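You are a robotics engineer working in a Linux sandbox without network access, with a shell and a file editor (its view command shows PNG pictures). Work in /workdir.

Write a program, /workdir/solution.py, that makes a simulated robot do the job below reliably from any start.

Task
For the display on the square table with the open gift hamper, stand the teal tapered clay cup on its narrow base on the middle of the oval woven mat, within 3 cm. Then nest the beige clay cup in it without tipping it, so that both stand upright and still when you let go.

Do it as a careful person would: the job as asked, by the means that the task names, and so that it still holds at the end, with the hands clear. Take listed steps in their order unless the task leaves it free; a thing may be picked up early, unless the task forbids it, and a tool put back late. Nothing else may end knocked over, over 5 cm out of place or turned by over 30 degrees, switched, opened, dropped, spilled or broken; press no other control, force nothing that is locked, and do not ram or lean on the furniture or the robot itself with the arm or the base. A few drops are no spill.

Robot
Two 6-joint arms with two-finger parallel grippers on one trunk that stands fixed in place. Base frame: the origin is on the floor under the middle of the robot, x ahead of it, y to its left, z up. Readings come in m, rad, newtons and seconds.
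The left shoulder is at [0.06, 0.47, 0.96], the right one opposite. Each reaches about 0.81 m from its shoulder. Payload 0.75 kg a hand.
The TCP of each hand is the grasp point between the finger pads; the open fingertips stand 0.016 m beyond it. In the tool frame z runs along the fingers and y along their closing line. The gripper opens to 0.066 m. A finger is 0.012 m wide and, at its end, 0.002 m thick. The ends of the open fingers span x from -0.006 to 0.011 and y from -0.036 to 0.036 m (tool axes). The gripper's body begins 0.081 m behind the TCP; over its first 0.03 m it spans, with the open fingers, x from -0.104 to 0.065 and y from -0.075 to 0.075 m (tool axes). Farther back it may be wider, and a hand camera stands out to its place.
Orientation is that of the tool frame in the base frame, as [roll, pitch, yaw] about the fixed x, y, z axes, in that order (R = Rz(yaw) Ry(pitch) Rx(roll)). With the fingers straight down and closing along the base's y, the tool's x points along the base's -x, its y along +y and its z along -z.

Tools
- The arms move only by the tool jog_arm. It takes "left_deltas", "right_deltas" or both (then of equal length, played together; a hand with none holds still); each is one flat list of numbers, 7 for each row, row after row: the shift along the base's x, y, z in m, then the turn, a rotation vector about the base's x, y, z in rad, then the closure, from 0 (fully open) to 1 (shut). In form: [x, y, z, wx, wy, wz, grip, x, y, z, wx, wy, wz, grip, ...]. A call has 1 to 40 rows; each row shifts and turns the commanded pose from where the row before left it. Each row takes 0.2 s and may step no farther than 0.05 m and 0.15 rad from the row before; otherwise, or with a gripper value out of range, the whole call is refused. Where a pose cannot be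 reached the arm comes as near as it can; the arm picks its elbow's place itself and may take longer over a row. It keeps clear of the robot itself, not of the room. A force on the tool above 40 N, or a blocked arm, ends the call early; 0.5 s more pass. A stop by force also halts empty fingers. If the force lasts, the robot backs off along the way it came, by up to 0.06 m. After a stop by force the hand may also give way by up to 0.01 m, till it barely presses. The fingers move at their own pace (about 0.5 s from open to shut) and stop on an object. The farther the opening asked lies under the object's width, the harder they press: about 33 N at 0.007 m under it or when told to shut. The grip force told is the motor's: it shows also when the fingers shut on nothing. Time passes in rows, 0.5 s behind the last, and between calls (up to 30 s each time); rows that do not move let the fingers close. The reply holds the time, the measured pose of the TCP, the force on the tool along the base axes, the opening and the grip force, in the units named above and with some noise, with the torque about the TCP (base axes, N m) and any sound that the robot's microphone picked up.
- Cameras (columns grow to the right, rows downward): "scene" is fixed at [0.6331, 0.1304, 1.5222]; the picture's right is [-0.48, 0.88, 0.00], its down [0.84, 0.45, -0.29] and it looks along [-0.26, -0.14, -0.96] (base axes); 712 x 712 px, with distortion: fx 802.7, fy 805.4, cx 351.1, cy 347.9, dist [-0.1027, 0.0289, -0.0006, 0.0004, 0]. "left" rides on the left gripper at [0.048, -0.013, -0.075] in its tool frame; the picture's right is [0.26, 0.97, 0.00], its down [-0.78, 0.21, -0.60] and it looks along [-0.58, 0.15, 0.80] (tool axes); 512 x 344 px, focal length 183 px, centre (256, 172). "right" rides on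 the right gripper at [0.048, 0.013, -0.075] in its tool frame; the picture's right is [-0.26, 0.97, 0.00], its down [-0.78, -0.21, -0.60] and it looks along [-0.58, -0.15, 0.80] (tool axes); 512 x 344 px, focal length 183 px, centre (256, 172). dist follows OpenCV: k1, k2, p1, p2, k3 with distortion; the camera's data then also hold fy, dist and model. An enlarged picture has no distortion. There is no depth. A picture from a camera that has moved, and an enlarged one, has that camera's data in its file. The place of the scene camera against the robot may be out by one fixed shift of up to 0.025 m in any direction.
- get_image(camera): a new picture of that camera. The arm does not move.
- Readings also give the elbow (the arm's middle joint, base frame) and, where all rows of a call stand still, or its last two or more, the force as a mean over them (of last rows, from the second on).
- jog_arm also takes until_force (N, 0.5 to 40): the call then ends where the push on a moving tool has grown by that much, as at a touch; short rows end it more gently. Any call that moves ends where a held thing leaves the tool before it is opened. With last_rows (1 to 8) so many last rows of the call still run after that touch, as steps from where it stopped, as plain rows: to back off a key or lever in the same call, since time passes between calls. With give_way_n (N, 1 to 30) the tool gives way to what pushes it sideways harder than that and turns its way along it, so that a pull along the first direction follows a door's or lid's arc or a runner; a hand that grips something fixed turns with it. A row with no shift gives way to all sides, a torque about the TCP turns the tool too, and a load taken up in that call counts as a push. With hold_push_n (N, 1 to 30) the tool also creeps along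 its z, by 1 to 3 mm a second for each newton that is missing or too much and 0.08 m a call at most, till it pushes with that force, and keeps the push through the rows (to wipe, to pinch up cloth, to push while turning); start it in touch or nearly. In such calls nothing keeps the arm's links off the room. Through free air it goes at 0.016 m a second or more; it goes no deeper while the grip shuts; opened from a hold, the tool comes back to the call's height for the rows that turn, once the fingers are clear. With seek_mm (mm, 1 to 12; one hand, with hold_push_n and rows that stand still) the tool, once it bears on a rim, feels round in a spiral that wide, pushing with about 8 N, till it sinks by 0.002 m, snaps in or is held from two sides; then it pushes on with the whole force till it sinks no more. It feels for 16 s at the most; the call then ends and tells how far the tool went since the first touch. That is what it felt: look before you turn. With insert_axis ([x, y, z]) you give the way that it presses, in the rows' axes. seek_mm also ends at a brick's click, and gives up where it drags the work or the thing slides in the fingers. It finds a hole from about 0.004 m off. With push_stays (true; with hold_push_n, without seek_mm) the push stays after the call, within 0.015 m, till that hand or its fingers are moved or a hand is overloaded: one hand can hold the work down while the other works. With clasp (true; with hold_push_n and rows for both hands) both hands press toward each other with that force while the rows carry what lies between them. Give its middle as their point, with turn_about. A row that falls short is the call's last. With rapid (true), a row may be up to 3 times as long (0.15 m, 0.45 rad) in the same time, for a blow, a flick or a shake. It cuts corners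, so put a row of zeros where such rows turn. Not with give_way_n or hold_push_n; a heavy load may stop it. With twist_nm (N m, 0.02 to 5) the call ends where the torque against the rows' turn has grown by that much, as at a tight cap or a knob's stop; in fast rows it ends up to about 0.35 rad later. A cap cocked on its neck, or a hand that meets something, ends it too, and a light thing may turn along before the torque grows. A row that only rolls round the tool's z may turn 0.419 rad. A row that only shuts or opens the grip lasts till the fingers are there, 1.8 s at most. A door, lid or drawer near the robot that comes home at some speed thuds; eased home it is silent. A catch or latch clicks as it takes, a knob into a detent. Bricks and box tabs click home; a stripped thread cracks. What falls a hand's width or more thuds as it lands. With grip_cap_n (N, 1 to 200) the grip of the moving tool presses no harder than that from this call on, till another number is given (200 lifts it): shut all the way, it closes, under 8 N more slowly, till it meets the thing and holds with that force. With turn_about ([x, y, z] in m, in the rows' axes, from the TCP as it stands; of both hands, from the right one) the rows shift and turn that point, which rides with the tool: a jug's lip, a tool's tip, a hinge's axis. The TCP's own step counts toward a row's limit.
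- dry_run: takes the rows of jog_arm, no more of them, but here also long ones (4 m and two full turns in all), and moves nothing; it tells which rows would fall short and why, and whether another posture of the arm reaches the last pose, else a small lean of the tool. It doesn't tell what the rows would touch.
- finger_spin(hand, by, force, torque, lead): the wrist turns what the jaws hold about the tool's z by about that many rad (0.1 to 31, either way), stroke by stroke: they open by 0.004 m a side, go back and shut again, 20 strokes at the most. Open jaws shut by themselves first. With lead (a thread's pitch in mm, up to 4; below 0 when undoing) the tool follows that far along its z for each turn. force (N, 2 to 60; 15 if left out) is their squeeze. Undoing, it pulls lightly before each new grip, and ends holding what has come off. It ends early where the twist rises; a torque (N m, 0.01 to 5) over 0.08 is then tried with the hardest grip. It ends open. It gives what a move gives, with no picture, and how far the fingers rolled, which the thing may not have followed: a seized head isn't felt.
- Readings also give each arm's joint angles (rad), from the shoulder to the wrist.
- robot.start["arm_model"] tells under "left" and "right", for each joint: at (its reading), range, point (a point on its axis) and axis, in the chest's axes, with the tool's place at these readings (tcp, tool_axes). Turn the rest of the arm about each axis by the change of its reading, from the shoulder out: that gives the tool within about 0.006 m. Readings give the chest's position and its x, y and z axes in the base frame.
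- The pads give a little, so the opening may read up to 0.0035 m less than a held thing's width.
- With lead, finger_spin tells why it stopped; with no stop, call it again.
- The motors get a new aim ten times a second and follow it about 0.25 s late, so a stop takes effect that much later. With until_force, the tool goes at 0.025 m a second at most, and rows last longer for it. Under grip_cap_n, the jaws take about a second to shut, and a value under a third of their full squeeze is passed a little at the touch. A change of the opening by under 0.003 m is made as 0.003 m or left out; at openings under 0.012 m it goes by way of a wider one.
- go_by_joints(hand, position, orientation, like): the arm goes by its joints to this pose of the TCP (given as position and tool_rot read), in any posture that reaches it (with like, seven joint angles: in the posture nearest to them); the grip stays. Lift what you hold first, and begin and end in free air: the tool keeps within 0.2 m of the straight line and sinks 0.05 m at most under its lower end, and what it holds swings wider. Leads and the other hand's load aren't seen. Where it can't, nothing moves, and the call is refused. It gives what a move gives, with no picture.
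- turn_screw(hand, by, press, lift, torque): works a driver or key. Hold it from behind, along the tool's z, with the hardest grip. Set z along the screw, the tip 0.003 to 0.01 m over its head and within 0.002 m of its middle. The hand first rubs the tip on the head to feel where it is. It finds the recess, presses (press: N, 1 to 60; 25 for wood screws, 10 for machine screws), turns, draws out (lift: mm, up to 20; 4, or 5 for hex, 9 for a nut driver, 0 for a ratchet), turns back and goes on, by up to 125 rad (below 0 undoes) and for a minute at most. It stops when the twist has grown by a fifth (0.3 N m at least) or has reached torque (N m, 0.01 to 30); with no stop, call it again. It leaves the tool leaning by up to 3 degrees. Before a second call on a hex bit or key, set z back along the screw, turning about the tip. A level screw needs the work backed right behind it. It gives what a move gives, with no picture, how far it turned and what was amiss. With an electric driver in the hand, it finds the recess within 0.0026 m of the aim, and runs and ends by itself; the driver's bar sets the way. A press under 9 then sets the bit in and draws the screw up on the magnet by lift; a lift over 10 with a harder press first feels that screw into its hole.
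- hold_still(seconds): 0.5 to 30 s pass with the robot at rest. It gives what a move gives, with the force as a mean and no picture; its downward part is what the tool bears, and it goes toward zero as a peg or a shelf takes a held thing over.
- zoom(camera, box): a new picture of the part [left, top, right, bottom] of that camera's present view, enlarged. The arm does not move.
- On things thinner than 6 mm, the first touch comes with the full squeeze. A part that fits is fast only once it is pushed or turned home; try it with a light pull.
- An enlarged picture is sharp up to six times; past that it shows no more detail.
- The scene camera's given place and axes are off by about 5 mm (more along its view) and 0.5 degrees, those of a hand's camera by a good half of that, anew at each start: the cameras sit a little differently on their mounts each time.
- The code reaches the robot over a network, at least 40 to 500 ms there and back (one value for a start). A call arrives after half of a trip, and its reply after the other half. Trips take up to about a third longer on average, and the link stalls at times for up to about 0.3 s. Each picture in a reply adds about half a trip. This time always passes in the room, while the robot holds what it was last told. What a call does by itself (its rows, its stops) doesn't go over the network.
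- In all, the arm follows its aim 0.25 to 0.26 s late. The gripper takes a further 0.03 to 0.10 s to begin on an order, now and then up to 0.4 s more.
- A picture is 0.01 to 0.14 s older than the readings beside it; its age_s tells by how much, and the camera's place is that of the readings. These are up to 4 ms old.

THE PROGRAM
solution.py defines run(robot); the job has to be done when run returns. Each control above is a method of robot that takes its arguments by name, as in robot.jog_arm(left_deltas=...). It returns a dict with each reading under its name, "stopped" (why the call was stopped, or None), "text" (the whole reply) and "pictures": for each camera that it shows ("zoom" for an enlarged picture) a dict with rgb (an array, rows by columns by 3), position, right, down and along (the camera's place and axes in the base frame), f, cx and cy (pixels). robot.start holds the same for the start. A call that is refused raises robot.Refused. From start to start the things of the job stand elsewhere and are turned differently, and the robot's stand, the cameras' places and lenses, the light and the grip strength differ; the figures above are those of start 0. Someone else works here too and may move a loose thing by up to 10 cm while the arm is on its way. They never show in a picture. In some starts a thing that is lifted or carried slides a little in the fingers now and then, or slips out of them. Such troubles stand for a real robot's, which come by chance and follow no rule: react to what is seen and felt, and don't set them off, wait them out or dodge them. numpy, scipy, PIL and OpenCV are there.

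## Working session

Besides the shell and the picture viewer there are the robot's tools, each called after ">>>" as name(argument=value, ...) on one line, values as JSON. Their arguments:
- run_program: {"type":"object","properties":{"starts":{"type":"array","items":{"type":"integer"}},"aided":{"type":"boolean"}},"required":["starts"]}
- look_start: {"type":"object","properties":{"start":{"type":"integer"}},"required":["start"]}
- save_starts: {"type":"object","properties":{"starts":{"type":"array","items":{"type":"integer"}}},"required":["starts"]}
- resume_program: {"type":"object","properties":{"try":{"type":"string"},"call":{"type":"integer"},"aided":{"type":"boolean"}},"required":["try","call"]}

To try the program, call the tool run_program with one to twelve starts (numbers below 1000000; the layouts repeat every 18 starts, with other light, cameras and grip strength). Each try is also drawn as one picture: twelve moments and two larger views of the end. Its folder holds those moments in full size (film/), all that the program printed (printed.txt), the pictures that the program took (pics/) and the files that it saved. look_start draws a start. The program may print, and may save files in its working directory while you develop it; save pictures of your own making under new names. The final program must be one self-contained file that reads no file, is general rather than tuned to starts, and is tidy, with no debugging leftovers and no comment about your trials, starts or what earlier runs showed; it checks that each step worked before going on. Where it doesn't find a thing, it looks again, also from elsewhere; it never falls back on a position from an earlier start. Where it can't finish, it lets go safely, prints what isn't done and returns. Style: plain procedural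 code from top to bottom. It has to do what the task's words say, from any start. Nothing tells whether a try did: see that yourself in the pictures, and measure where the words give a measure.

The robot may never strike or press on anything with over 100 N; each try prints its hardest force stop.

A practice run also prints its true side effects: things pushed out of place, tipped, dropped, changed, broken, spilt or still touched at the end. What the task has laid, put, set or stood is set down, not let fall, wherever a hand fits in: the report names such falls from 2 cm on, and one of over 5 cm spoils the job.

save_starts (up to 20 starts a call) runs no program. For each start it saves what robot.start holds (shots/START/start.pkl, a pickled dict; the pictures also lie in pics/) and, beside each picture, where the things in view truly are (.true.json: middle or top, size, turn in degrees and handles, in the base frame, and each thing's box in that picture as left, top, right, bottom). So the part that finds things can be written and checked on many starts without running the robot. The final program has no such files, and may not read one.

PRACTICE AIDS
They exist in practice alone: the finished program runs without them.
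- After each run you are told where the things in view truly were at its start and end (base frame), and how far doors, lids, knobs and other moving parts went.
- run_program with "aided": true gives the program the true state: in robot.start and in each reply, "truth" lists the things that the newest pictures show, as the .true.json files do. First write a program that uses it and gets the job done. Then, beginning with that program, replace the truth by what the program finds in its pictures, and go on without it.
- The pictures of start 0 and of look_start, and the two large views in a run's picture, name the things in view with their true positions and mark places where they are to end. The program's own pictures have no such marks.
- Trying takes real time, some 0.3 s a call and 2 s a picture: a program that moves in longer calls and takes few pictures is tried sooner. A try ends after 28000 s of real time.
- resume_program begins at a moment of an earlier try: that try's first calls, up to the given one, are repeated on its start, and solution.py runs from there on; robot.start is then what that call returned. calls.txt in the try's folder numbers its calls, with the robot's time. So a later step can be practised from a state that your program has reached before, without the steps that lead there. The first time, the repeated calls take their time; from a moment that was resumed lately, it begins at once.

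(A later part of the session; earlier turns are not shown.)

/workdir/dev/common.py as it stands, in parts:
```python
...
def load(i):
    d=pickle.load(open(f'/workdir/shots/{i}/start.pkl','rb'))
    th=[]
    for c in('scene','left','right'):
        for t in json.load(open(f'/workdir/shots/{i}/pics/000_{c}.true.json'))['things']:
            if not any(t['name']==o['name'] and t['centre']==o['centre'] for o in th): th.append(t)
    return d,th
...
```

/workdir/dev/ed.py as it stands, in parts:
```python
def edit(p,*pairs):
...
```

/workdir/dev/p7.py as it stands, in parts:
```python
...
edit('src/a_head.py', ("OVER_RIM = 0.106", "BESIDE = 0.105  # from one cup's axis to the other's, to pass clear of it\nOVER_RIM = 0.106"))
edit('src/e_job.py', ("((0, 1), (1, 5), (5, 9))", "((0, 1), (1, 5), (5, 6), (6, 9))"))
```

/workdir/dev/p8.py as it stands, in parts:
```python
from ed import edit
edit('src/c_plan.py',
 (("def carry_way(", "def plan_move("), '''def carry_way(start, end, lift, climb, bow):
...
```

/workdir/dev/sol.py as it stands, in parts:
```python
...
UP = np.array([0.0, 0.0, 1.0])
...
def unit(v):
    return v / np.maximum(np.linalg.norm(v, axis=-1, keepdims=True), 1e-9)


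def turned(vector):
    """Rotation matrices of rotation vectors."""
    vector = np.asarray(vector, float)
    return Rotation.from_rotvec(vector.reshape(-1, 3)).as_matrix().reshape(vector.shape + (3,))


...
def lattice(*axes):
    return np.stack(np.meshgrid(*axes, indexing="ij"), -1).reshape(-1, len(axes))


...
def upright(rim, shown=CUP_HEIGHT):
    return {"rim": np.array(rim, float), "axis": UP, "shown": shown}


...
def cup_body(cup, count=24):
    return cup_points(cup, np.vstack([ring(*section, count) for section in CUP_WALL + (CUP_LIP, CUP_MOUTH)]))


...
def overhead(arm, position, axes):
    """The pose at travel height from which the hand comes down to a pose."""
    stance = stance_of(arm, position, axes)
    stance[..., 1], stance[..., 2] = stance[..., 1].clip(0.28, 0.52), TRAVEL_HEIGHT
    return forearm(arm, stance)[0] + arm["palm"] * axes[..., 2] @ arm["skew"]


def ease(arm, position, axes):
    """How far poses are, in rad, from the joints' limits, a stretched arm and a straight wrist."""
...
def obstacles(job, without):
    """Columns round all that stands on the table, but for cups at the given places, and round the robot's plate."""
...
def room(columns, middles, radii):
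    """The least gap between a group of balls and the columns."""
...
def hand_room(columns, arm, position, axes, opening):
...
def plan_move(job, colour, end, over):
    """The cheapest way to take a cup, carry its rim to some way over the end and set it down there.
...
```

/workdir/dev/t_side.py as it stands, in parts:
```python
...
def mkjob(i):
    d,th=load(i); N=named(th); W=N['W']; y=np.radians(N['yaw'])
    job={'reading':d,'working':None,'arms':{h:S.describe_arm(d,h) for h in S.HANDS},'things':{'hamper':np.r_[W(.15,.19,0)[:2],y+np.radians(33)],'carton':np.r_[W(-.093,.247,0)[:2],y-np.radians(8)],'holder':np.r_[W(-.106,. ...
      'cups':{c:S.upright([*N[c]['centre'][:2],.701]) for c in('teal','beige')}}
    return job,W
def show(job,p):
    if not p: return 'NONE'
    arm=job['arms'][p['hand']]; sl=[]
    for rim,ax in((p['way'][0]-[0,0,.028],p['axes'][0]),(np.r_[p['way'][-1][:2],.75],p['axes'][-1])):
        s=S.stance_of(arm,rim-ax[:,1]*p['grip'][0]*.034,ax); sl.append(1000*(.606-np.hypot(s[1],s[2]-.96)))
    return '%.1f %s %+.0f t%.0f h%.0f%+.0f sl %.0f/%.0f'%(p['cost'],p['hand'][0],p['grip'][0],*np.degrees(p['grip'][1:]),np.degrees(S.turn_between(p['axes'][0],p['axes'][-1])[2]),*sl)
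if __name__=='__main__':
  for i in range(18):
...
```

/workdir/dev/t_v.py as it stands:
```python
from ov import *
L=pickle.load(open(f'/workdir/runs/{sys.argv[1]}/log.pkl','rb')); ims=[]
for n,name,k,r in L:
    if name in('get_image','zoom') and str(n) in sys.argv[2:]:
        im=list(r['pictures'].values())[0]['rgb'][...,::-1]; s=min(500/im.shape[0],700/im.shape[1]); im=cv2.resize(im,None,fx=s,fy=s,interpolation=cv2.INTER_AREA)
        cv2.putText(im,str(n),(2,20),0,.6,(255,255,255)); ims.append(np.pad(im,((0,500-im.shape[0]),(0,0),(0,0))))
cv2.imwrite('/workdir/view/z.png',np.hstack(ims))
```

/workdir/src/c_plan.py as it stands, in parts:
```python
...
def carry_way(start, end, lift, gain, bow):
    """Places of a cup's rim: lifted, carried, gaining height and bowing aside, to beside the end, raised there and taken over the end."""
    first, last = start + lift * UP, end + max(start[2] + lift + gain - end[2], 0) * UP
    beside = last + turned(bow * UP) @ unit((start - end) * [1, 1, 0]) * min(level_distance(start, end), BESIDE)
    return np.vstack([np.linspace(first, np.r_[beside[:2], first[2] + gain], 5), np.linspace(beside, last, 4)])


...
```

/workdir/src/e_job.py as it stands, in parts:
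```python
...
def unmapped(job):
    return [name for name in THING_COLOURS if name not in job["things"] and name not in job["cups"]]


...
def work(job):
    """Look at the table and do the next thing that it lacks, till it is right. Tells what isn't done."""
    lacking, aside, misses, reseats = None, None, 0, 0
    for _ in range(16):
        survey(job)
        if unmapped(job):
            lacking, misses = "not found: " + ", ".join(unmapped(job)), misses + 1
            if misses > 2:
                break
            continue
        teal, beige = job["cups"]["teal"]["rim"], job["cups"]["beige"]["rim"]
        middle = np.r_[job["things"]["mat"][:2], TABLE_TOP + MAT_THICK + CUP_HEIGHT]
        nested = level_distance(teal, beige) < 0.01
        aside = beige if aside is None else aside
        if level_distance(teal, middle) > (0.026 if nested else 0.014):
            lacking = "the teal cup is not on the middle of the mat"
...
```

```bash
cd /workdir/dev && cat > t_plan4.py <<'EOF'
from t_side import *
import builtins
for i in map(int,sys.argv[1:]):
    job,W=mkjob(i); m=W(0,0,.707); job['cups']['teal']=S.upright(m)
    O=[]
    def mymin(*a,**k):
        if 'default' in k: a=(list(a[0]),); O.extend(a[0])
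        return builtins.min(*a,**k)
    S.min=mymin
    S.plan_move(job,'beige',m+[0,0,.047],.059); seen=set()
    for p in sorted(O,key=lambda o:o['cost']):
        w=p['way']; key=tuple((1000*(w[[0,4,5],2]-.701)).round().astype(int).tolist())
        if key in seen: continue
        seen.add(key); arm=job['arms'][p['hand']]; cols=S.obstacles(job,[job['cups']['beige']['rim']])
        pos=w+(p['axes'][:,:,1]*0); side=p['grip'][0]
        pos=w-side*.034*S.unit(p['axes'][:,:,1]*[1,1,0])-[0,0,.012]
        print(i,key,show(job,p),'room',(1000*S.hand_room(cols,arm,pos,p['axes'],0.)).round(),'ease',S.ease(arm,pos,p['axes']).min().round(2))
EOF
python t_plan4.py 3 1 9 7 17
```

```text
3 (178, 178, 178) 8.8 r +1 t-14 h-96+54 sl 332/323 room [64. 56. 48. 48. 55. 56. 72. 72. 82.] ease 0.49
3 (108, 108, 112) 11.4 r -1 t-7 h-60+0 sl 323/289 room [21. 37. 47. 52. 52. 53. 61. 76. 76.] ease 0.48
3 (28, 28, 112) 11.5 r +1 t7 h108+0 sl 308/288 room [ 6.  8.  6. 10. 14. 74. 76. 76. 76.] ease 0.23
3 (28, 73, 112) 12.2 r +1 t14 h120-42 sl 293/292 room [11. 11. 17. 28. 40. 57. 74. 76. 76.] ease 0.05
3 (28, 48, 112) 12.4 r +1 t14 h120-66 sl 293/313 room [11. 12. 11. 10. 16. 55. 66. 77. 76.] ease 0.05
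3 (28, 108, 112) 12.4 r +1 t14 h120+0 sl 293/274 room [11. 16. 38. 56. 55. 55. 64. 76. 76.] ease 0.05
3 (63, 108, 112) 13.0 r +1 t14 h120+0 sl 299/274 room [11. 35. 55. 56. 55. 55. 64. 76. 76.] ease 0.04
1 (28, 108, 112) 6.6 r -1 t35 h90-48 sl 160/44 room [23. 20. 34. 23. 24. 26. 28. 31. 45.] ease 0.15
1 (63, 108, 112) 7.2 r -1 t35 h84-42 sl 174/44 room [26. 25. 36. 23. 24. 27. 29. 32. 45.] ease 0.14
1 (28, 73, 112) 8.0 r -1 t35 h96-54 sl 151/44 room [17. 16. 32. 26. 11. 26. 27. 31. 45.] ease 0.16
1 (108, 108, 112) 8.1 r -1 t35 h84-42 sl 178/44 room [30. 26. 38. 26. 24. 27. 29. 32. 45.] ease 0.14
1 (178, 178, 178) 9.1 r -1 t35 h84-42 sl 175/44 room [ 77.  83.  71.  65.  64.  65.  74.  93. 105.] ease 0.15
1 (28, 48, 112) 10.9 r -1 t35 h102-54 sl 141/51 room [11. 13. 31. 30.  8. 26. 25. 31. 40.] ease 0.18
1 (28, 28, 112) 11.0 r -1 t21 h132-78 sl 100/16 room [17. 12. 18. 27. 17. 20. 15. 42. 58.] ease 0.02
9 (63, 108, 112) 6.4 r -1 t28 h0+42 sl 116/51 room [25. 21. 19. 20. 28. 27. 37. 44. 55.] ease 0.2
9 (108, 108, 112) 6.6 r -1 t28 h0+42 sl 118/51 room [51. 39. 37. 37. 36. 36. 41. 47. 55.] ease 0.2
9 (28, 73, 112) 7.6 r -1 t-14 h138+54 sl 130/39 room [16. 21. 28. 29. 33. 55. 43. 42. 53.] ease 0.13
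9 (28, 48, 112) 8.0 r -1 t7 h120-6 sl 121/26 room [18. 17. 25. 28. 17. 33. 19. 25. 47.] ease 0.07
9 (28, 108, 112) 8.1 r -1 t-14 h138+54 sl 130/39 room [16. 21. 30. 51. 51. 55. 43. 42. 53.] ease 0.13
9 (178, 178, 178) 8.6 r -1 t28 h0+42 sl 114/51 room [ 71.  96.  85.  78.  76.  74.  80.  95. 115.] ease 0.17
9 (28, 28, 112) 9.7 r -1 t7 h126-12 sl 118/26 room [16.  9. 15. 13.  8. 35. 20. 25. 47.] ease 0.07
7 (28, 48, 112) 7.5 r -1 t-14 h150+42 sl 133/39 room [14. 17. 23. 18. 13. 59. 46. 43. 53.] ease 0.13
7 (28, 108, 112) 7.7 r +1 t-14 h-114+42 sl 135/39 room [21. 30. 30. 23. 25. 28. 21. 31. 52.] ease 0.13
7 (28, 73, 112) 7.9 r -1 t-14 h150+42 sl 133/39 room [14. 17. 29. 30. 34. 59. 46. 43. 53.] ease 0.13
7 (63, 108, 112) 8.5 r +1 t-14 h-114+42 sl 139/39 room [21. 33. 33. 27. 25. 28. 21. 31. 52.] ease 0.13
7 (108, 108, 112) 9.0 r -1 t-14 h150+42 sl 138/39 room [28. 29. 42. 58. 56. 59. 46. 43. 53.] ease 0.13
7 (28, 28, 112) 10.5 r +1 t-14 h-72+0 sl 133/39 room [13. 18. 12.  7.  6. 30. 21. 29. 52.] ease 0.13
7 (178, 178, 178) 10.6 r +1 t35 h-30+108 sl 148/46 room [ 49.  59.  72.  84.  83.  69.  83. 102. 105.] ease 0.14
17 (28, 108, 112) 7.3 r -1 t35 h84-42 sl 140/50 room [15. 25. 33. 16. 17. 20. 27. 32. 45.] ease 0.13
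17 (63, 108, 112) 7.8 r -1 t35 h78-36 sl 153/50 room [21. 29. 29. 17. 18. 21. 28. 33. 45.] ease 0.12
17 (28, 73, 112) 7.9 r -1 t28 h90-42 sl 127/37 room [14. 28. 35. 20. 13. 33. 33. 41. 51.] ease 0.13
17 (108, 108, 112) 8.6 r -1 t35 h78-36 sl 157/50 room [23. 31. 33. 21. 18. 21. 28. 33. 45.] ease 0.12
17 (178, 178, 178) 9.0 r -1 t35 h78-36 sl 155/50 room [ 73.  80.  71.  67.  67.  68.  76.  94. 105.] ease 0.18
17 (28, 28, 112) 9.2 r -1 t28 h120-72 sl 84/37 room [12.  9. 17. 33. 12. 22. 19. 41. 51.] ease 0.13
17 (28, 48, 112) 9.5 r -1 t28 h114-66 sl 94/37 room [11. 19. 26. 32. 14. 21. 20. 41. 51.] ease 0.13
```

```bash
cd /workdir/dev && cat > t_lie.py <<'EOF'
from t_side import *
from sol import turned,UP,lattice,unit,hand_room,ease,strain,obstacles,room,cup_body,overhead
T=np.radians(76)
def lying(mid,h):
    ax=turned(h*UP)@[np.sin(T),0,np.cos(T)]; return dict(rim=mid+.0405*ax,axis=ax,shown=.081)
def grips(cup,h,betas,rolls,sides):
    G=lattice(np.radians(betas),np.radians(rolls),sides); b,r,s=G.T[...,None]
    frame=turned(h*UP)@turned(np.array([0,T,0]))
    # wrist direction at beta from the axis, toward local -x (up when lying)
    ax=frame@turned(r*UP)@turned(-b*[0,1,0])@turned(s*np.pi*UP)@turned(np.array([0,np.pi,0]))
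    pos=cup['rim']-.069*cup['axis']-.004*ax[...,2]
    return G,pos,ax
def cost(cols,arm,pos,ax):
    hover=pos-.09*ax[...,2]
    line=np.concatenate([np.linspace(pos,hover,4),np.linspace(hover,overhead(arm,hover,ax),6)[1:]]); a=np.broadcast_to(ax,line.shape+(3,))
    body=(pos[:,None]+np.array(S.BODY_BALLS)[:,:3]@np.swapaxes(ax,1,2))[...,2]-np.array(S.BODY_BALLS)[:,3]-.62
    return np.minimum(hand_room(cols,arm,line,a,.066).min(0),body.min(1)),ease(arm,line,a).min(0)
if __name__=='__main__':
  rng=np.random.default_rng(0); R=[]
  for i in range(18):
    job,W=mkjob(i); m=W(0,0,.707); job['cups']['teal']=S.upright(m); b=job['cups'].pop('beige')['rim']; cols=obstacles(job,[np.zeros(3)])
    n=0
    while n<30:
        mid=np.r_[(b+(m-b)*rng.uniform(.2,.7))[:2]+rng.normal(0,.035,2),.652]; h=rng.uniform(-np.pi,np.pi); c=lying(mid,h)
        g=room(cols,cup_body(c),0.)
        if g<-.002 or g>0.03: continue
        n+=1; row=[g]
        for betas,rolls,sides in (((45,52),(0,),(0,)),((40,47,54),(-25,-12,0,12,25),(0,)),((40,47,54,62,70),(-25,-12,0,12,25),(0,)),((45,60,75,90,105),(-25,-12,0,12,25),(0,1))):
            G,pos,ax=grips(c,h,betas,rolls,sides); best=-1
            for arm in job['arms'].values():
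                gap,e=cost(cols,arm,pos,ax); best=max(best,np.where(e>0,gap,-1).max())
            row.append(best)
        R.append(row)
  R=np.array(R); print('x dir for side 0',grips(c,0,[76],[0],[0])[2][0][:,0])
  for t in(-.005,0,.003,.01): print(t,(R[:,1:]>t).mean(0))
EOF
python t_lie.py; python t_v.py 018_start38 64 && python - <<'EOF'
import pickle,cv2,numpy as np
L=pickle.load(open('/workdir/runs/018_start38/log.pkl','rb'))
P=[(n,k,list(r['pictures'].values())[0]) for n,name,k,r in L if name in('get_image','zoom') and n>=64]
print([(n,k.get('camera')) for n,k,p in P][:20])
im=P[0][2]['rgb'][250:600,150:500,::-1]; cv2.imwrite('/workdir/view/z.png',cv2.resize(im,None,fx=2.3,fy=2.3,interpolation=cv2.INTER_CUBIC))
EOF
```

```text
x dir for side 0 [-1.  0. -0.]
-0.005 [0.06 0.19 0.36 0.59]
0 [0.04 0.13 0.23 0.42]
0.003 [0.02 0.08 0.14 0.3 ]
0.01 [0.01 0.02 0.04 0.13]
[(64, 'scene'), (65, 'scene'), (66, 'scene'), (67, 'scene'), (69, 'left'), (70, 'left'), (71, 'left'), (73, 'left'), (74, 'left'), (75, 'left'), (78, 'right'), (79, 'right'), (80, 'right'), (82, 'right'), (83, 'right'), (84, 'right'), (86, 'scene'), (87, 'scene'), (88, 'scene'), (89, 'scene')]
```

View /workdir/view/z.png

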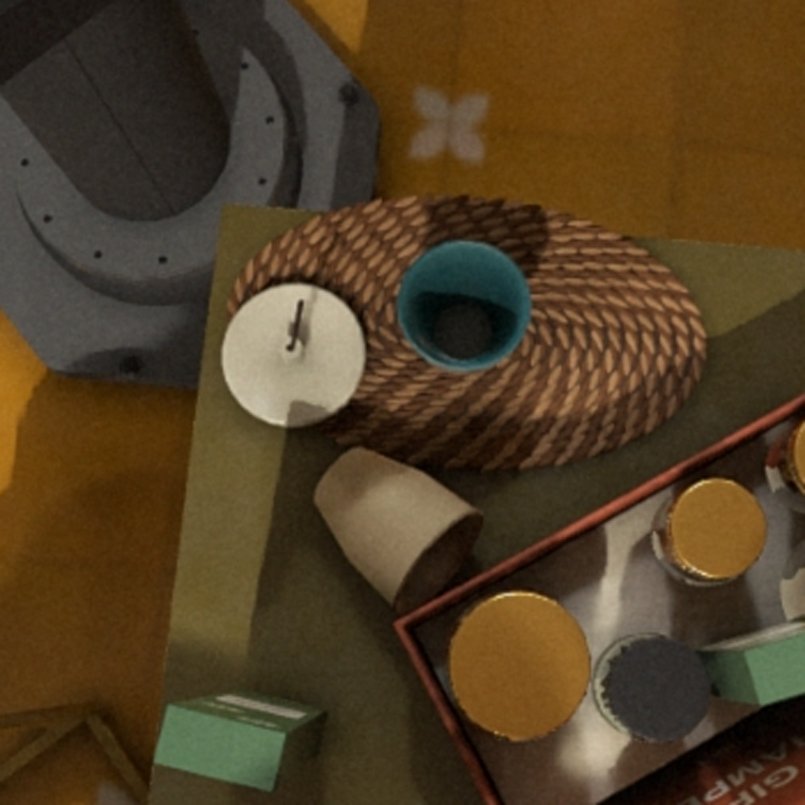

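```bash
cd /workdir && grep -n -B22 -A14 "#123 " runs/018_start35/log.txt | cut -c1-210 | grep -v "look turn"
```

```text
168-#106 get_image right [0.503, 0.02, 0.668] t1 y33 [0.504, 0.02, 0.712] t2 y-17
169-    LOWERED aim [0.4917 0.0354 0.7107] high 42.4
170-  ** in42(44 t1,2 y-14)
171-#107 124.5s r 2 rows d=[0. 0. 0.] -> [0.4879, 0.0505, 0.7402] err [ 0. -2. -3.] deg [-0.  0. -0.] F [0.1, 1.7, 4.7] w 0.0300/0N 
172-#108 get_image right [0.502, 0.02, 0.667] t0 y33 [0.503, 0.02, 0.712] t3 y-17
174-    spot beige released rim [0.4915 0.0388 0.7538] moved [-0.2  3.4  3.6] tilt [-0.1 -2.6] val 0.78 seen 0.62 sharp 1.38 tint 0.47
175-  ** rel43/3°(45 t0,3 y-14)
176-#109 125.7s r 1 rows d=[0. 3. 4.] -> [0.4879, 0.05, 0.7403] err [-0. -3. -4.] deg [-0.  0. -0.] F [-16.3, -24.5, 5.2] w 0.0300/0N 
177-#110 126.5s r 1 rows d=[0. 3. 4.] -> [0.4884, 0.0511, 0.7432] err [ 0. -2. -1.] deg [-0.  0. -0.] F [-16.9, -25.6, 4.3] w 0.0300/0N 
178-#111 127.3s r 1 rows d=[-0.  2.  0.] -> [0.488, 0.0515, 0.7431] err [-0. -2. -0.] deg [ 0.  0. -0.] F [-12.9, -17.7, 5.3] w 0.0300/0N 
179-#112 128.5s r 2 rows d=[0. 0. 0.] -> [0.4881, 0.0532, 0.7446] err [0. 2. 2.] deg [ 0. -0.  0.] F [-1.8, -0.6, 4.9] w 0.0046/22N 
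180-#113 129.2s r 1 rows d=[ 0. -0.  4.] -> [0.4881, 0.0533, 0.7446] err [-0.  0. -4.] deg [ 0. -0.  0.] F [-1.4, -1.8, 4.5] w 0.0046/22N 
181-#114 130.0s r 1 rows d=[ 0. -0.  4.] -> [0.4874, 0.0526, 0.7443] err [-1. -1. -4.] deg [ 0. -0.  0.] F [-8.0, -15.6, 1.9] w 0.0044/22N 
182-#115 130.8s r 1 rows d=[1. 1. 4.] -> [0.4871, 0.0534, 0.75] err [-1.  0.  2.] deg [ 0.  0. -0.] F [-12.5, -18.4, 3.0] w 0.0044/22N 
183-#116 131.5s r 1 rows d=[ 1. -0.  4.] -> [0.4878, 0.0549, 0.7555] err [-1.  2.  1.] deg [-0.  0.  0.] F [-19.0, -26.9, 5.2] w 0.0044/22N 
184-#117 132.3s r 1 rows d=[ 1. -2.  4.] -> [0.4866, 0.0515, 0.7499] err [ -2.  -2. -10.] deg [-1.  1.  0.] F [10.1, 16.7, -2.3] w 0.0044/22N 
185-#118 133.1s r 1 rows d=[2. 2. 4.] -> [0.4871, 0.0511, 0.7466] err [-1. -2. -7.] deg [-0.  0.  0.] F [12.9, 19.5, -6.3] w 0.0044/22N 
186-#119 134.0s r 1 rows d=[1. 2. 4.] -> [0.489, 0.0533, 0.7527] err [1. 0. 2.] deg [-0.  0.  0.] F [-3.1, -3.5, -2.5] w 0.0044/22N 
187-#120 134.8s r 1 rows d=[-1. -0.  4.] -> [0.488, 0.0515, 0.749] err [-0. -2. -8.] deg [-0.  0.  0.] F [18.3, 27.1, -8.1] w 0.0044/22N 
188-#121 135.6s r 1 rows d=[0. 2. 4.] -> [0.4881, 0.0509, 0.7482] err [-0. -2. -5.] deg [-0.  0. -0.] F [-0.5, -2.0, -7.1] w 0.0044/22N 
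189-#122 136.4s r 1 rows d=[0. 2. 4.] -> [0.4884, 0.052, 0.7487] err [ 0. -1. -3.] deg [-0. -0. -0.] F [8.7, 13.1, -9.6] w 0.0044/22N 
190:#123 137.5s r 1 rows d=[-0.  1.  4.] -> [0.4886, 0.0533, 0.7524] err [ 0.  0. -0.] deg [ 0. -0.  0.] F [-7.3, -11.7, 1.0] w 0.0044/22N stopped in row 1 (right hand): the force on the tool passed its limit a
191-  ** #123!stopped in row 1 (right hand): the force on the to
192-#124 138.8s r 3 rows d=[-5. -2. 13.] -> [0.4797, 0.0476, 0.7447] err [ -4.  -4. -20.] deg [-1.  1. -0.] F [19.3, 28.8, -10.3] w 0.0044/22N 
193-#125 139.8s r 2 rows d=[ 4.  4. 20.] -> [0.4814, 0.0491, 0.7569] err [-2. -2. -8.] deg [-1.  1.  0.] F [0.9, 0.9, -10.5] w 0.0044/22N 
194-#126 140.6s r 1 rows d=[2. 2. 8.] -> [0.4855, 0.0521, 0.768] err [2. 1. 3.] deg [ 0. -0. -0.] F [21.5, 29.2, -10.7] w 0.0044/22N 
195-#127 141.3s r 1 rows d=[-2. -1. -3.] -> [0.4848, 0.0515, 0.7676] err [1. 0. 3.] deg [ 0. -0.  0.] F [-2.7, -2.4, -8.1] w 0.0044/22N 
196-#128 get_image right [0.499, 0.018, 0.667] t0 y40 [0.504, 0.021, 0.734] t2 y-7
198-    spot beige held rim [0.4941 0.0383 0.7762] moved [-0.2 -0.5 -1.2] tilt [ 0.9 -0.6] val 0.71 seen 0.41 sharp 1.16 tint 0.71
199-#129 142.9s r 1 rows d=[-1.  0. -4.] -> [0.488, 0.0546, 0.7808] err [ 4.  3. 17.] deg [ 1. -1. -0.] F [-3.2, -5.8, -0.3] w 0.0044/22N 
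200-#130 143.7s r 1 rows d=[-4. -3. -4.] -> [0.4856, 0.0542, 0.7816] err [2. 2. 5.] deg [ 1. -0. -0.] F [-6.5, -11.4, 0.5] w 0.0044/22N 
201-#131 144.5s r 1 rows d=[-2. -2. -4.] -> [0.4838, 0.0526, 0.7777] err [-0.  1.  0.] deg [ 0. -0.  0.] F [0.2, -0.3, 0.1] w 0.0044/22N 
202-#132 145.2s r 1 rows d=[ 0. -1. -4.] -> [0.4834, 0.0522, 0.7774] err [-1.  0.  4.] deg [-0. -0.  0.] F [-9.7, -12.5, 1.9] w 0.0044/22N 
203-#133 146.0s r 1 rows d=[ 1. -0. -4.] -> [0.4834, 0.052, 0.777] err [-1.  0.  4.] deg [-0.  0. -0.] F [-14.7, -21.7, 4.4] w 0.0044/22N 
204-#134 146.8s r 1 rows d=[ 1. -0. -4.] -> [0.4839, 0.0531, 0.7751] err [-0.  1.  2.] deg [ 0. -0.  0.] F [-6.6, -8.1, 4.6] w 0.0044/22N 
```

```bash
cd /workdir && python - <<'EOF'
import sys; sys.path.insert(0,'dev')
from ed import edit
edit('src/e_job.py', ('"not found: " + ", ".join(unmapped(job))', '"the cups are not nested on the mat; not found standing on the table: " + ", ".join(unmapped(job))'),
 ('''            lacking, misses = "the cups''','''            lacking = "the cups'''), (''', misses + 1
''','''
            misses += 1
'''))
edit('src/c_plan.py', ('"""Places of a cup\'s rim: lifted, carried, gaining height and bowing aside, to beside the end, raised there and taken over the end."""',
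 '"""Places of a cup\'s rim: lifted, carried to beside the end with a gain in height and a bow, raised, taken over the end."""'))
EOF
bash dev/build.sh dev/shim.py && python -c "import solution" && sed -n '/^def work/,/^def give_up/p' src/e_job.py | head -16
```

```text
def work(job):
    """Look at the table and do the next thing that it lacks, till it is right. Tells what isn't done."""
    lacking, aside, misses, reseats = None, None, 0, 0
    for _ in range(16):
        survey(job)
        if unmapped(job):
            lacking = "the cups are not nested on the mat; not found standing on the table: " + ", ".join(unmapped(job))
            misses += 1
            if misses > 2:
                break
            continue
        teal, beige = job["cups"]["teal"]["rim"], job["cups"]["beige"]["rim"]
        middle = np.r_[job["things"]["mat"][:2], TABLE_TOP + MAT_THICK + CUP_HEIGHT]
        nested = level_distance(teal, beige) < 0.01
        aside = beige if aside is None else aside
        if level_distance(teal, middle) > (0.026 if nested else 0.014):
```

>>> run_program(starts=[100,101,102,103,104,105,106,107,108,109,110,111])

```text
start 100: the program ran to its end; ended at 232 s after 142 calls; force stops 0; side effects: none; picture: runs/019_start100/film.png
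truly, at the start (base frame, m): clay cup middle [0.599, 0.204, 0.661], turned 128.0 degrees; oval woven mat middle [0.465, 0.015, 0.623], turned -135.0 degrees; clay cup middle [0.511, -0.162, 0.661], turned -29.0 degrees; agarbatti stick middle [0.415, -0.073, 0.712], turned -135.0 degrees; snack jar middle [0.667, 0.105, 0.717], turned -170.0 degrees; snack jar middle [0.653, 0.029, 0.718], turned -162.0 degrees; incense box middle [0.573, -0.225, 0.737], turned -143.0 degrees; incense holder middle [0.409, -0.079, 0.641], turned -135.0 degrees; snack jar middle [0.731, 0.071, 0.736], turned -178.0 degrees; incense box middle [0.721, 0.004, 0.756], turned -115.0 degrees; snack jar middle [0.636, -0.098, 0.726], turned -146.0 degrees; spice jar middle [0.692, -0.051, 0.725], turned -154.0 degrees; hamper insert middle [0.679, -0.008, 0.654], turned -102.0 degrees; hamper box middle [0.705, -0.013, 0.672], turned -102.0 degrees
truly, at the end (base frame, m): clay cup middle [0.47, 0.012, 0.667], turned 126.0 degrees; oval woven mat middle [0.465, 0.015, 0.623], turned -135.0 degrees; clay cup middle [0.47, 0.012, 0.703], turned -18.0 degrees; agarbatti stick middle [0.415, -0.073, 0.712], turned -135.0 degrees
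Done: the cups stand nested on the middle of the mat.
S teal:l28 d+7 S beige:r-7 lost S beige:r28 in44 rel44/3° in41 rel34/3° S rise 35.5/3.6° | 232s 142 calls cpu 43

start 101: the program ran to its end; ended at 231 s after 201 calls; force stops 0; side effects: none; picture: runs/019_start101/film.png
truly, at the start (base frame, m): clay cup middle [0.61, 0.206, 0.661], turned 59.0 degrees; oval woven mat middle [0.465, 0.015, 0.623], turned -135.0 degrees; clay cup middle [0.484, -0.179, 0.661], turned 150.0 degrees; agarbatti stick middle [0.415, -0.073, 0.712], turned -135.0 degrees; incense box middle [0.573, -0.225, 0.737], turned -143.0 degrees; incense holder middle [0.409, -0.079, 0.641], turned -135.0 degrees; snack jar middle [0.636, -0.098, 0.726], turned -146.0 degrees; snack jar middle [0.667, 0.105, 0.717], turned -170.0 degrees; snack jar middle [0.653, 0.029, 0.718], turned -162.0 degrees; spice jar middle [0.692, -0.051, 0.725], turned -154.0 degrees
truly, at the end (base frame, m): clay cup middle [0.476, 0.016, 0.667], turned 45.0 degrees; oval woven mat middle [0.465, 0.015, 0.623], turned -135.0 degrees; clay cup middle [0.476, 0.016, 0.702], turned 117.0 degrees; agarbatti stick middle [0.415, -0.073, 0.712], turned -135.0 degrees; incense holder middle [0.409, -0.079, 0.641], turned -135.0 degrees
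Done: the cups stand nested on the middle of the mat.
S teal:l28 d+0 S beige:r28 in44 rel44/2° in43 rel44/2° in44 rel45/3° in38 rel34/1° S rise None/1.2° rise 33.0/1.0° | 231s 201 calls cpu 39

start 102: the program ran to its end; ended at 211 s after 121 calls; force stops 0; side effects: none; picture: runs/019_start102/film.png
truly, at the start (base frame, m): clay cup middle [0.571, 0.192, 0.661], turned -135.0 degrees; oval woven mat middle [0.427, 0.023, 0.623], turned -135.0 degrees; clay cup middle [0.453, -0.169, 0.661], turned -130.0 degrees; agarbatti stick middle [0.378, -0.065, 0.712], turned -135.0 degrees; incense box middle [0.536, -0.218, 0.737], turned -143.0 degrees; snack jar middle [0.598, -0.09, 0.726], turned -146.0 degrees; incense holder middle [0.371, -0.071, 0.641], turned -135.0 degrees; spice jar middle [0.654, -0.044, 0.725], turned -154.0 degrees; snack jar middle [0.615, 0.036, 0.718], turned -162.0 degrees; incense box middle [0.683, 0.012, 0.756], turned -115.0 degrees; snack jar middle [0.629, 0.113, 0.717], turned -170.0 degrees; hamper insert middle [0.641, 0.0, 0.654], turned -102.0 degrees; hamper lid middle [0.756, -0.024, 0.763], turned -102.0 degrees; snack jar middle [0.694, 0.079, 0.736], turned -178.0 degrees; hamper box middle [0.668, -0.006, 0.672], turned -102.0 degrees
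truly, at the end (base frame, m): clay cup middle [0.427, 0.025, 0.667], turned -147.0 degrees; oval woven mat middle [0.427, 0.023, 0.623], turned -135.0 degrees; clay cup middle [0.427, 0.025, 0.702], turned 177.0 degrees; agarbatti stick middle [0.378, -0.065, 0.712], turned -135.0 degrees; incense holder middle [0.371, -0.071, 0.641], turned -135.0 degrees
Done: the cups stand nested on the middle of the mat.
S teal:l21 d+2 S beige:r-14 lost S beige:r28 in35 rel34/1° S rise None/1.1° rise 34.0/2.7° | 211s 121 calls cpu 44

start 103: the program ran to its end; ended at 317 s after 246 calls; force stops 0; side effects: none; picture: runs/019_start103/film.png
truly, at the start (base frame, m): clay cup middle [0.579, 0.226, 0.661], turned -135.0 degrees; oval woven mat middle [0.435, 0.056, 0.623], turned -135.0 degrees; clay cup middle [0.45, -0.146, 0.661], turned 124.0 degrees; agarbatti stick middle [0.385, -0.032, 0.712], turned -135.0 degrees; incense box middle [0.544, -0.184, 0.737], turned -143.0 degrees; snack jar middle [0.637, 0.146, 0.717], turned -170.0 degrees; snack jar middle [0.606, -0.057, 0.726], turned -146.0 degrees; incense holder middle [0.379, -0.038, 0.641], turned -135.0 degrees; snack jar middle [0.623, 0.07, 0.718], turned -162.0 degrees; snack jar middle [0.701, 0.112, 0.736], turned -178.0 degrees; spice jar middle [0.662, -0.01, 0.725], turned -154.0 degrees; incense box middle [0.691, 0.045, 0.756], turned -115.0 degrees; hamper insert middle [0.649, 0.033, 0.654], turned -102.0 degrees; hamper lid middle [0.764, 0.009, 0.763], turned -102.0 degrees; hamper box middle [0.675, 0.028, 0.672], turned -102.0 degrees
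truly, at the end (base frame, m): clay cup middle [0.442, 0.048, 0.667], turned -132.0 degrees; oval woven mat middle [0.435, 0.056, 0.623], turned -135.0 degrees; clay cup middle [0.443, 0.048, 0.703], turned 48.0 degrees; agarbatti stick middle [0.386, -0.032, 0.712], turned -135.0 degrees
Done: the cups stand nested on the middle of the mat.
S teal:l14 d+1 S beige:r28 in41 rel41/1° in39 rel39/1° S rise 42.0/1.3° beige:l14 in45 rel44/2° in46 rel45/2° in38 rel35/2° S rise 34.5/2.5° | 317s 246 calls cpu 53

start 104: the program ran to its end; ended at 436 s after 381 calls; force stops 0; side effects: none; picture: runs/019_start104/film.png
truly, at the start (base frame, m): clay cup middle [0.576, 0.223, 0.661], turned 54.0 degrees; oval woven mat middle [0.426, 0.024, 0.623], turned -135.0 degrees; clay cup middle [0.462, -0.148, 0.661], turned -45.0 degrees; agarbatti stick middle [0.376, -0.064, 0.712], turned -135.0 degrees; snack jar middle [0.628, 0.114, 0.717], turned -170.0 degrees; incense box middle [0.535, -0.216, 0.737], turned -143.0 degrees; snack jar middle [0.614, 0.038, 0.718], turned -162.0 degrees; incense holder middle [0.37, -0.07, 0.641], turned -135.0 degrees; snack jar middle [0.597, -0.089, 0.726], turned -146.0 degrees; snack jar middle [0.692, 0.08, 0.736], turned -178.0 degrees; incense box middle [0.682, 0.013, 0.756], turned -115.0 degrees; spice jar middle [0.653, -0.042, 0.725], turned -154.0 degrees
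truly, at the end (base frame, m): clay cup middle [0.441, 0.012, 0.667], turned 13.0 degrees; oval woven mat middle [0.426, 0.023, 0.623], turned -135.0 degrees; clay cup middle [0.441, 0.012, 0.701], turned -131.0 degrees; agarbatti stick middle [0.377, -0.064, 0.712], turned -135.0 degrees; incense holder middle [0.37, -0.071, 0.641], turned -135.0 degrees
Done: the cups stand nested on the middle of the mat.
S teal:l28 d-2 S beige:r21 lost S beige:r28 in44 rel44/2° in42 rel41/6° S rise None/6.5° rise 40.5/6.2° beige:l21 in44 rel45/2° in42 rel42/3° in45 rel45/1° in45 rel44/1° in45 rel44/1° S rise 43.0/1.6° beige:l21 in38 rel33/1° S rise 33.0/0.7° | 436s 381 calls cpu 81

start 105: the program ran to its end; ended at 189 s after 140 calls; force stops 0; side effects: chai cup tipped; picture: runs/019_start105/film.png
truly, at the start (base frame, m): clay cup middle [0.555, 0.197, 0.661], turned 34.0 degrees; oval woven mat middle [0.431, 0.019, 0.623], turned -135.0 degrees; clay cup middle [0.461, -0.17, 0.661], turned 94.0 degrees; agarbatti stick middle [0.381, -0.069, 0.712], turned -135.0 degrees; incense box middle [0.54, -0.221, 0.737], turned -143.0 degrees; snack jar middle [0.602, -0.094, 0.726], turned -146.0 degrees; incense holder middle [0.375, -0.075, 0.641], turned -135.0 degrees; snack jar middle [0.633, 0.109, 0.717], turned -170.0 degrees; snack jar middle [0.619, 0.033, 0.718], turned -162.0 degrees; spice jar middle [0.658, -0.047, 0.725], turned -154.0 degrees; snack jar middle [0.697, 0.075, 0.736], turned -178.0 degrees; incense box middle [0.687, 0.008, 0.756], turned -115.0 degrees; hamper insert middle [0.645, -0.003, 0.654], turned -102.0 degrees; hamper lid middle [0.76, -0.028, 0.763], turned -102.0 degrees; hamper box middle [0.671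, -0.009, 0.672], turned -102.0 degrees; display table middle [0.582, -0.047, 0.31], turned -135.0 degrees
truly, at the end (base frame, m): clay cup middle [0.432, 0.026, 0.667], turned 9.0 degrees; oval woven mat middle [0.431, 0.019, 0.623], turned -135.0 degrees; clay cup middle [0.475, -0.119, 0.652], turned 126.0 degrees; agarbatti stick middle [0.381, -0.069, 0.712], turned -135.0 degrees; incense holder middle [0.375, -0.075, 0.641], turned -135.0 degrees
Not done: the cups are not nested on the mat; not found standing on the table: beige
S teal:l21 #30 slide-15 d-1 S beige:r-14 #69!stopped in row 7 (right hand): the held thing left S S S | 189s 140 calls cpu 60

start 106: the program ran to its end; ended at 149 s after 106 calls; force stops 0; side effects: none; picture: runs/019_start106/film.png
truly, at the start (base frame, m): clay cup middle [0.621, 0.197, 0.661], turned -135.0 degrees; oval woven mat middle [0.477, 0.027, 0.623], turned -135.0 degrees; clay cup middle [0.491, -0.177, 0.661], turned -49.0 degrees; agarbatti stick middle [0.427, -0.061, 0.712], turned -135.0 degrees; incense holder middle [0.421, -0.067, 0.641], turned -135.0 degrees; incense box middle [0.586, -0.213, 0.737], turned -143.0 degrees; snack jar middle [0.648, -0.086, 0.726], turned -146.0 degrees; snack jar middle [0.665, 0.041, 0.718], turned -162.0 degrees; snack jar middle [0.679, 0.117, 0.717], turned -170.0 degrees; spice jar middle [0.704, -0.039, 0.725], turned -154.0 degrees; incense box middle [0.733, 0.016, 0.756], turned -115.0 degrees
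truly, at the end (base frame, m): clay cup middle [0.483, 0.021, 0.667], turned -141.0 degrees; oval woven mat middle [0.477, 0.027, 0.623], turned -135.0 degrees; clay cup middle [0.483, 0.021, 0.705], turned -105.0 degrees; agarbatti stick middle [0.427, -0.061, 0.712], turned -135.0 degrees
Done: the cups stand nested on the middle of the mat.
S teal:l28 d+0 S beige:r35 in44 rel40/5° S rise 36.0/6.7° | 149s 106 calls cpu 38

start 107: the program ran to its end; ended at 179 s after 102 calls; force stops 0; side effects: none; picture: runs/019_start107/film.png
truly, at the start (base frame, m): clay cup middle [0.625, 0.205, 0.661], turned 30.0 degrees; oval woven mat middle [0.496, 0.024, 0.623], turned -135.0 degrees; clay cup middle [0.527, -0.16, 0.661], turned 33.0 degrees; agarbatti stick middle [0.447, -0.064, 0.712], turned -135.0 degrees; incense holder middle [0.441, -0.07, 0.641], turned -135.0 degrees; incense box middle [0.605, -0.216, 0.737], turned -143.0 degrees; snack jar middle [0.699, 0.114, 0.717], turned -170.0 degrees; snack jar middle [0.668, -0.089, 0.726], turned -146.0 degrees; snack jar middle [0.684, 0.038, 0.718], turned -162.0 degrees; snack jar middle [0.763, 0.08, 0.736], turned -178.0 degrees
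truly, at the end (base frame, m): clay cup middle [0.503, 0.023, 0.667], turned -4.0 degrees; oval woven mat middle [0.497, 0.024, 0.623], turned -135.0 degrees; clay cup middle [0.503, 0.023, 0.702], turned -4.0 degrees; agarbatti stick middle [0.447, -0.064, 0.712], turned -135.0 degrees
Done: the cups stand nested on the middle of the mat.
S teal:l28 d+2 S beige:r35 in34 rel33/0° S rise None/1.0° rise 33.5/0.3° | 179s 102 calls cpu 35

start 108: the program ran to its end; ended at 154 s after 108 calls; force stops 0; side effects: none; picture: runs/019_start108/film.png
truly, at the start (base frame, m): clay cup middle [0.587, 0.177, 0.661], turned -135.0 degrees; oval woven mat middle [0.443, 0.007, 0.623], turned -135.0 degrees; clay cup middle [0.486, -0.17, 0.661], turned 137.0 degrees; agarbatti stick middle [0.393, -0.081, 0.712], turned -135.0 degrees; incense box middle [0.552, -0.233, 0.737], turned -143.0 degrees; snack jar middle [0.614, -0.106, 0.726], turned -146.0 degrees; incense holder middle [0.387, -0.087, 0.641], turned -135.0 degrees; snack jar middle [0.645, 0.097, 0.717], turned -170.0 degrees; spice jar middle [0.67, -0.059, 0.725], turned -154.0 degrees; snack jar middle [0.631, 0.021, 0.718], turned -162.0 degrees; incense box middle [0.699, -0.004, 0.756], turned -115.0 degrees; snack jar middle [0.709, 0.063, 0.736], turned -178.0 degrees; hamper insert middle [0.657, -0.016, 0.654], turned -102.0 degrees; hamper lid middle [0.772, -0.04, 0.763], turned -102.0 degrees; hamper box middle [0.683, -0.021, 0.672], turned -102.0 degrees
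truly, at the end (base frame, m): clay cup middle [0.454, 0.014, 0.667], turned -165.0 degrees; oval woven mat middle [0.443, 0.007, 0.623], turned -135.0 degrees; clay cup middle [0.454, 0.013, 0.702], turned 87.0 degrees; agarbatti stick middle [0.393, -0.081, 0.712], turned -135.0 degrees
Done: the cups stand nested on the middle of the mat.
S teal:l21 d+1 S beige:r21 in35 rel33/1° S rise 34.5/1.4° | 154s 108 calls cpu 39

start 109: the program ran to its end; ended at 331 s after 259 calls; force stops 0; side effects: none; picture: runs/019_start109/film.png
truly, at the start (base frame, m): clay cup middle [0.62, 0.214, 0.661], turned -135.0 degrees; oval woven mat middle [0.476, 0.045, 0.623], turned -135.0 degrees; clay cup middle [0.496, -0.158, 0.661], turned -49.0 degrees; agarbatti stick middle [0.426, -0.043, 0.712], turned -135.0 degrees; incense box middle [0.585, -0.196, 0.737], turned -143.0 degrees; incense holder middle [0.42, -0.05, 0.641], turned -135.0 degrees; snack jar middle [0.678, 0.135, 0.717], turned -170.0 degrees; snack jar middle [0.647, -0.068, 0.726], turned -146.0 degrees; snack jar middle [0.664, 0.058, 0.718], turned -162.0 degrees
truly, at the end (base frame, m): clay cup middle [0.486, 0.043, 0.667], turned -176.0 degrees; oval woven mat middle [0.476, 0.044, 0.623], turned -135.0 degrees; clay cup middle [0.486, 0.043, 0.712], turned -159.0 degrees; agarbatti stick middle [0.427, -0.043, 0.712], turned -135.0 degrees
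Not done: the beige cup is in the teal one, but is not fully seated
S teal:l28 d+2 S beige:r35 in47 #93 no-beige-released relNone S rise None/9.8° rise 43.0/9.0° beige:l21 in42 rel41/2° in39 rel33/7° S rise None/7.2° rise 36.5/8.0° beige:l21 in42 rel41/2° S rise None/3.7° rise 43.0/4.4° | 331s 259 calls cpu 72

start 110: the program ran to its end; ended at 189 s after 107 calls; force stops 0; side effects: none; picture: runs/019_start110/film.png
truly, at the start (base frame, m): clay cup middle [0.573, 0.22, 0.661], turned -135.0 degrees; oval woven mat middle [0.429, 0.05, 0.623], turned -135.0 degrees; clay cup middle [0.458, -0.145, 0.661], turned -142.0 degrees; snack jar middle [0.631, 0.141, 0.717], turned -170.0 degrees; agarbatti stick middle [0.38, -0.037, 0.712], turned -135.0 degrees; snack jar middle [0.617, 0.064, 0.718], turned -162.0 degrees; snack jar middle [0.696, 0.106, 0.736], turned -178.0 degrees; incense box middle [0.538, -0.19, 0.737], turned -143.0 degrees; incense box middle [0.686, 0.039, 0.756], turned -115.0 degrees; incense holder middle [0.373, -0.044, 0.641], turned -135.0 degrees; spice jar middle [0.656, -0.016, 0.725], turned -154.0 degrees; snack jar middle [0.601, -0.062, 0.726], turned -146.0 degrees; hamper insert middle [0.643, 0.028, 0.654], turned -102.0 degrees; hamper box middle [0.67, 0.022, 0.672], turned -102.0 degrees; hamper lid middle [0.758, 0.003, 0.763], turned -102.0 degrees
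truly, at the end (base frame, m): clay cup middle [0.441, 0.057, 0.667], turned -146.0 degrees; oval woven mat middle [0.429, 0.05, 0.623], turned -135.0 degrees; clay cup middle [0.441, 0.057, 0.702], turned 178.0 degrees; agarbatti stick middle [0.38, -0.037, 0.712], turned -135.0 degrees; incense holder middle [0.373, -0.044, 0.641], turned -135.0 degrees
Done: the cups stand nested on the middle of the mat.
S teal:l14 d+8 S beige:r35 in38 rel30/1° S rise None/1.3° rise 34.0/1.2° | 189s 107 calls cpu 38

start 111: the program ran to its end; ended at 281 s after 164 calls; force stops 0; side effects: none; picture: runs/019_start111/film.png
truly, at the start (base frame, m): clay cup middle [0.54, -0.492, 0.661], turned 180.0 degrees; oval woven mat middle [0.318, -0.51, 0.623], turned 180.0 degrees; clay cup middle [0.203, -0.674, 0.661], turned 9.0 degrees; snack jar middle [0.525, -0.589, 0.717], turned 145.0 degrees; snack jar middle [0.46, -0.634, 0.718], turned 153.0 degrees; agarbatti stick middle [0.221, -0.537, 0.712], turned 180.0 degrees; incense box middle [0.491, -0.699, 0.756], turned -160.0 degrees; snack jar middle [0.546, -0.659, 0.736], turned 137.0 degrees; snack jar middle [0.359, -0.711, 0.726], turned 169.0 degrees; spice jar middle [0.431, -0.718, 0.725], turned 161.0 degrees; hamper insert middle [0.453, -0.678, 0.654], turned -147.0 degrees; hamper lid middle [0.517, -0.776, 0.763], turned -147.0 degrees; incense holder middle [0.212, -0.537, 0.641], turned 180.0 degrees; hamper box middle [0.468, -0.7, 0.672], turned -147.0 degrees; incense box middle [0.225, -0.757, 0.737], turned 172.0 degrees
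truly, at the end (base frame, m): clay cup middle [0.325, -0.512, 0.667], turned 108.0 degrees; oval woven mat middle [0.318, -0.51, 0.623], turned 180.0 degrees; clay cup middle [0.325, -0.512, 0.703], turned 0.0 degrees; agarbatti stick middle [0.221, -0.537, 0.712], turned 180.0 degrees
Done: the cups stand nested on the middle of the mat.
S teal:r21 #27 slide-13 d-3 S teal:r21 d-2 S #100 no-beige-near beige:r-14 lost S beige:r-14 in38 rel36/2° S rise None/3.0° rise 35.0/3.0° | 281s 164 calls cpu 62
```

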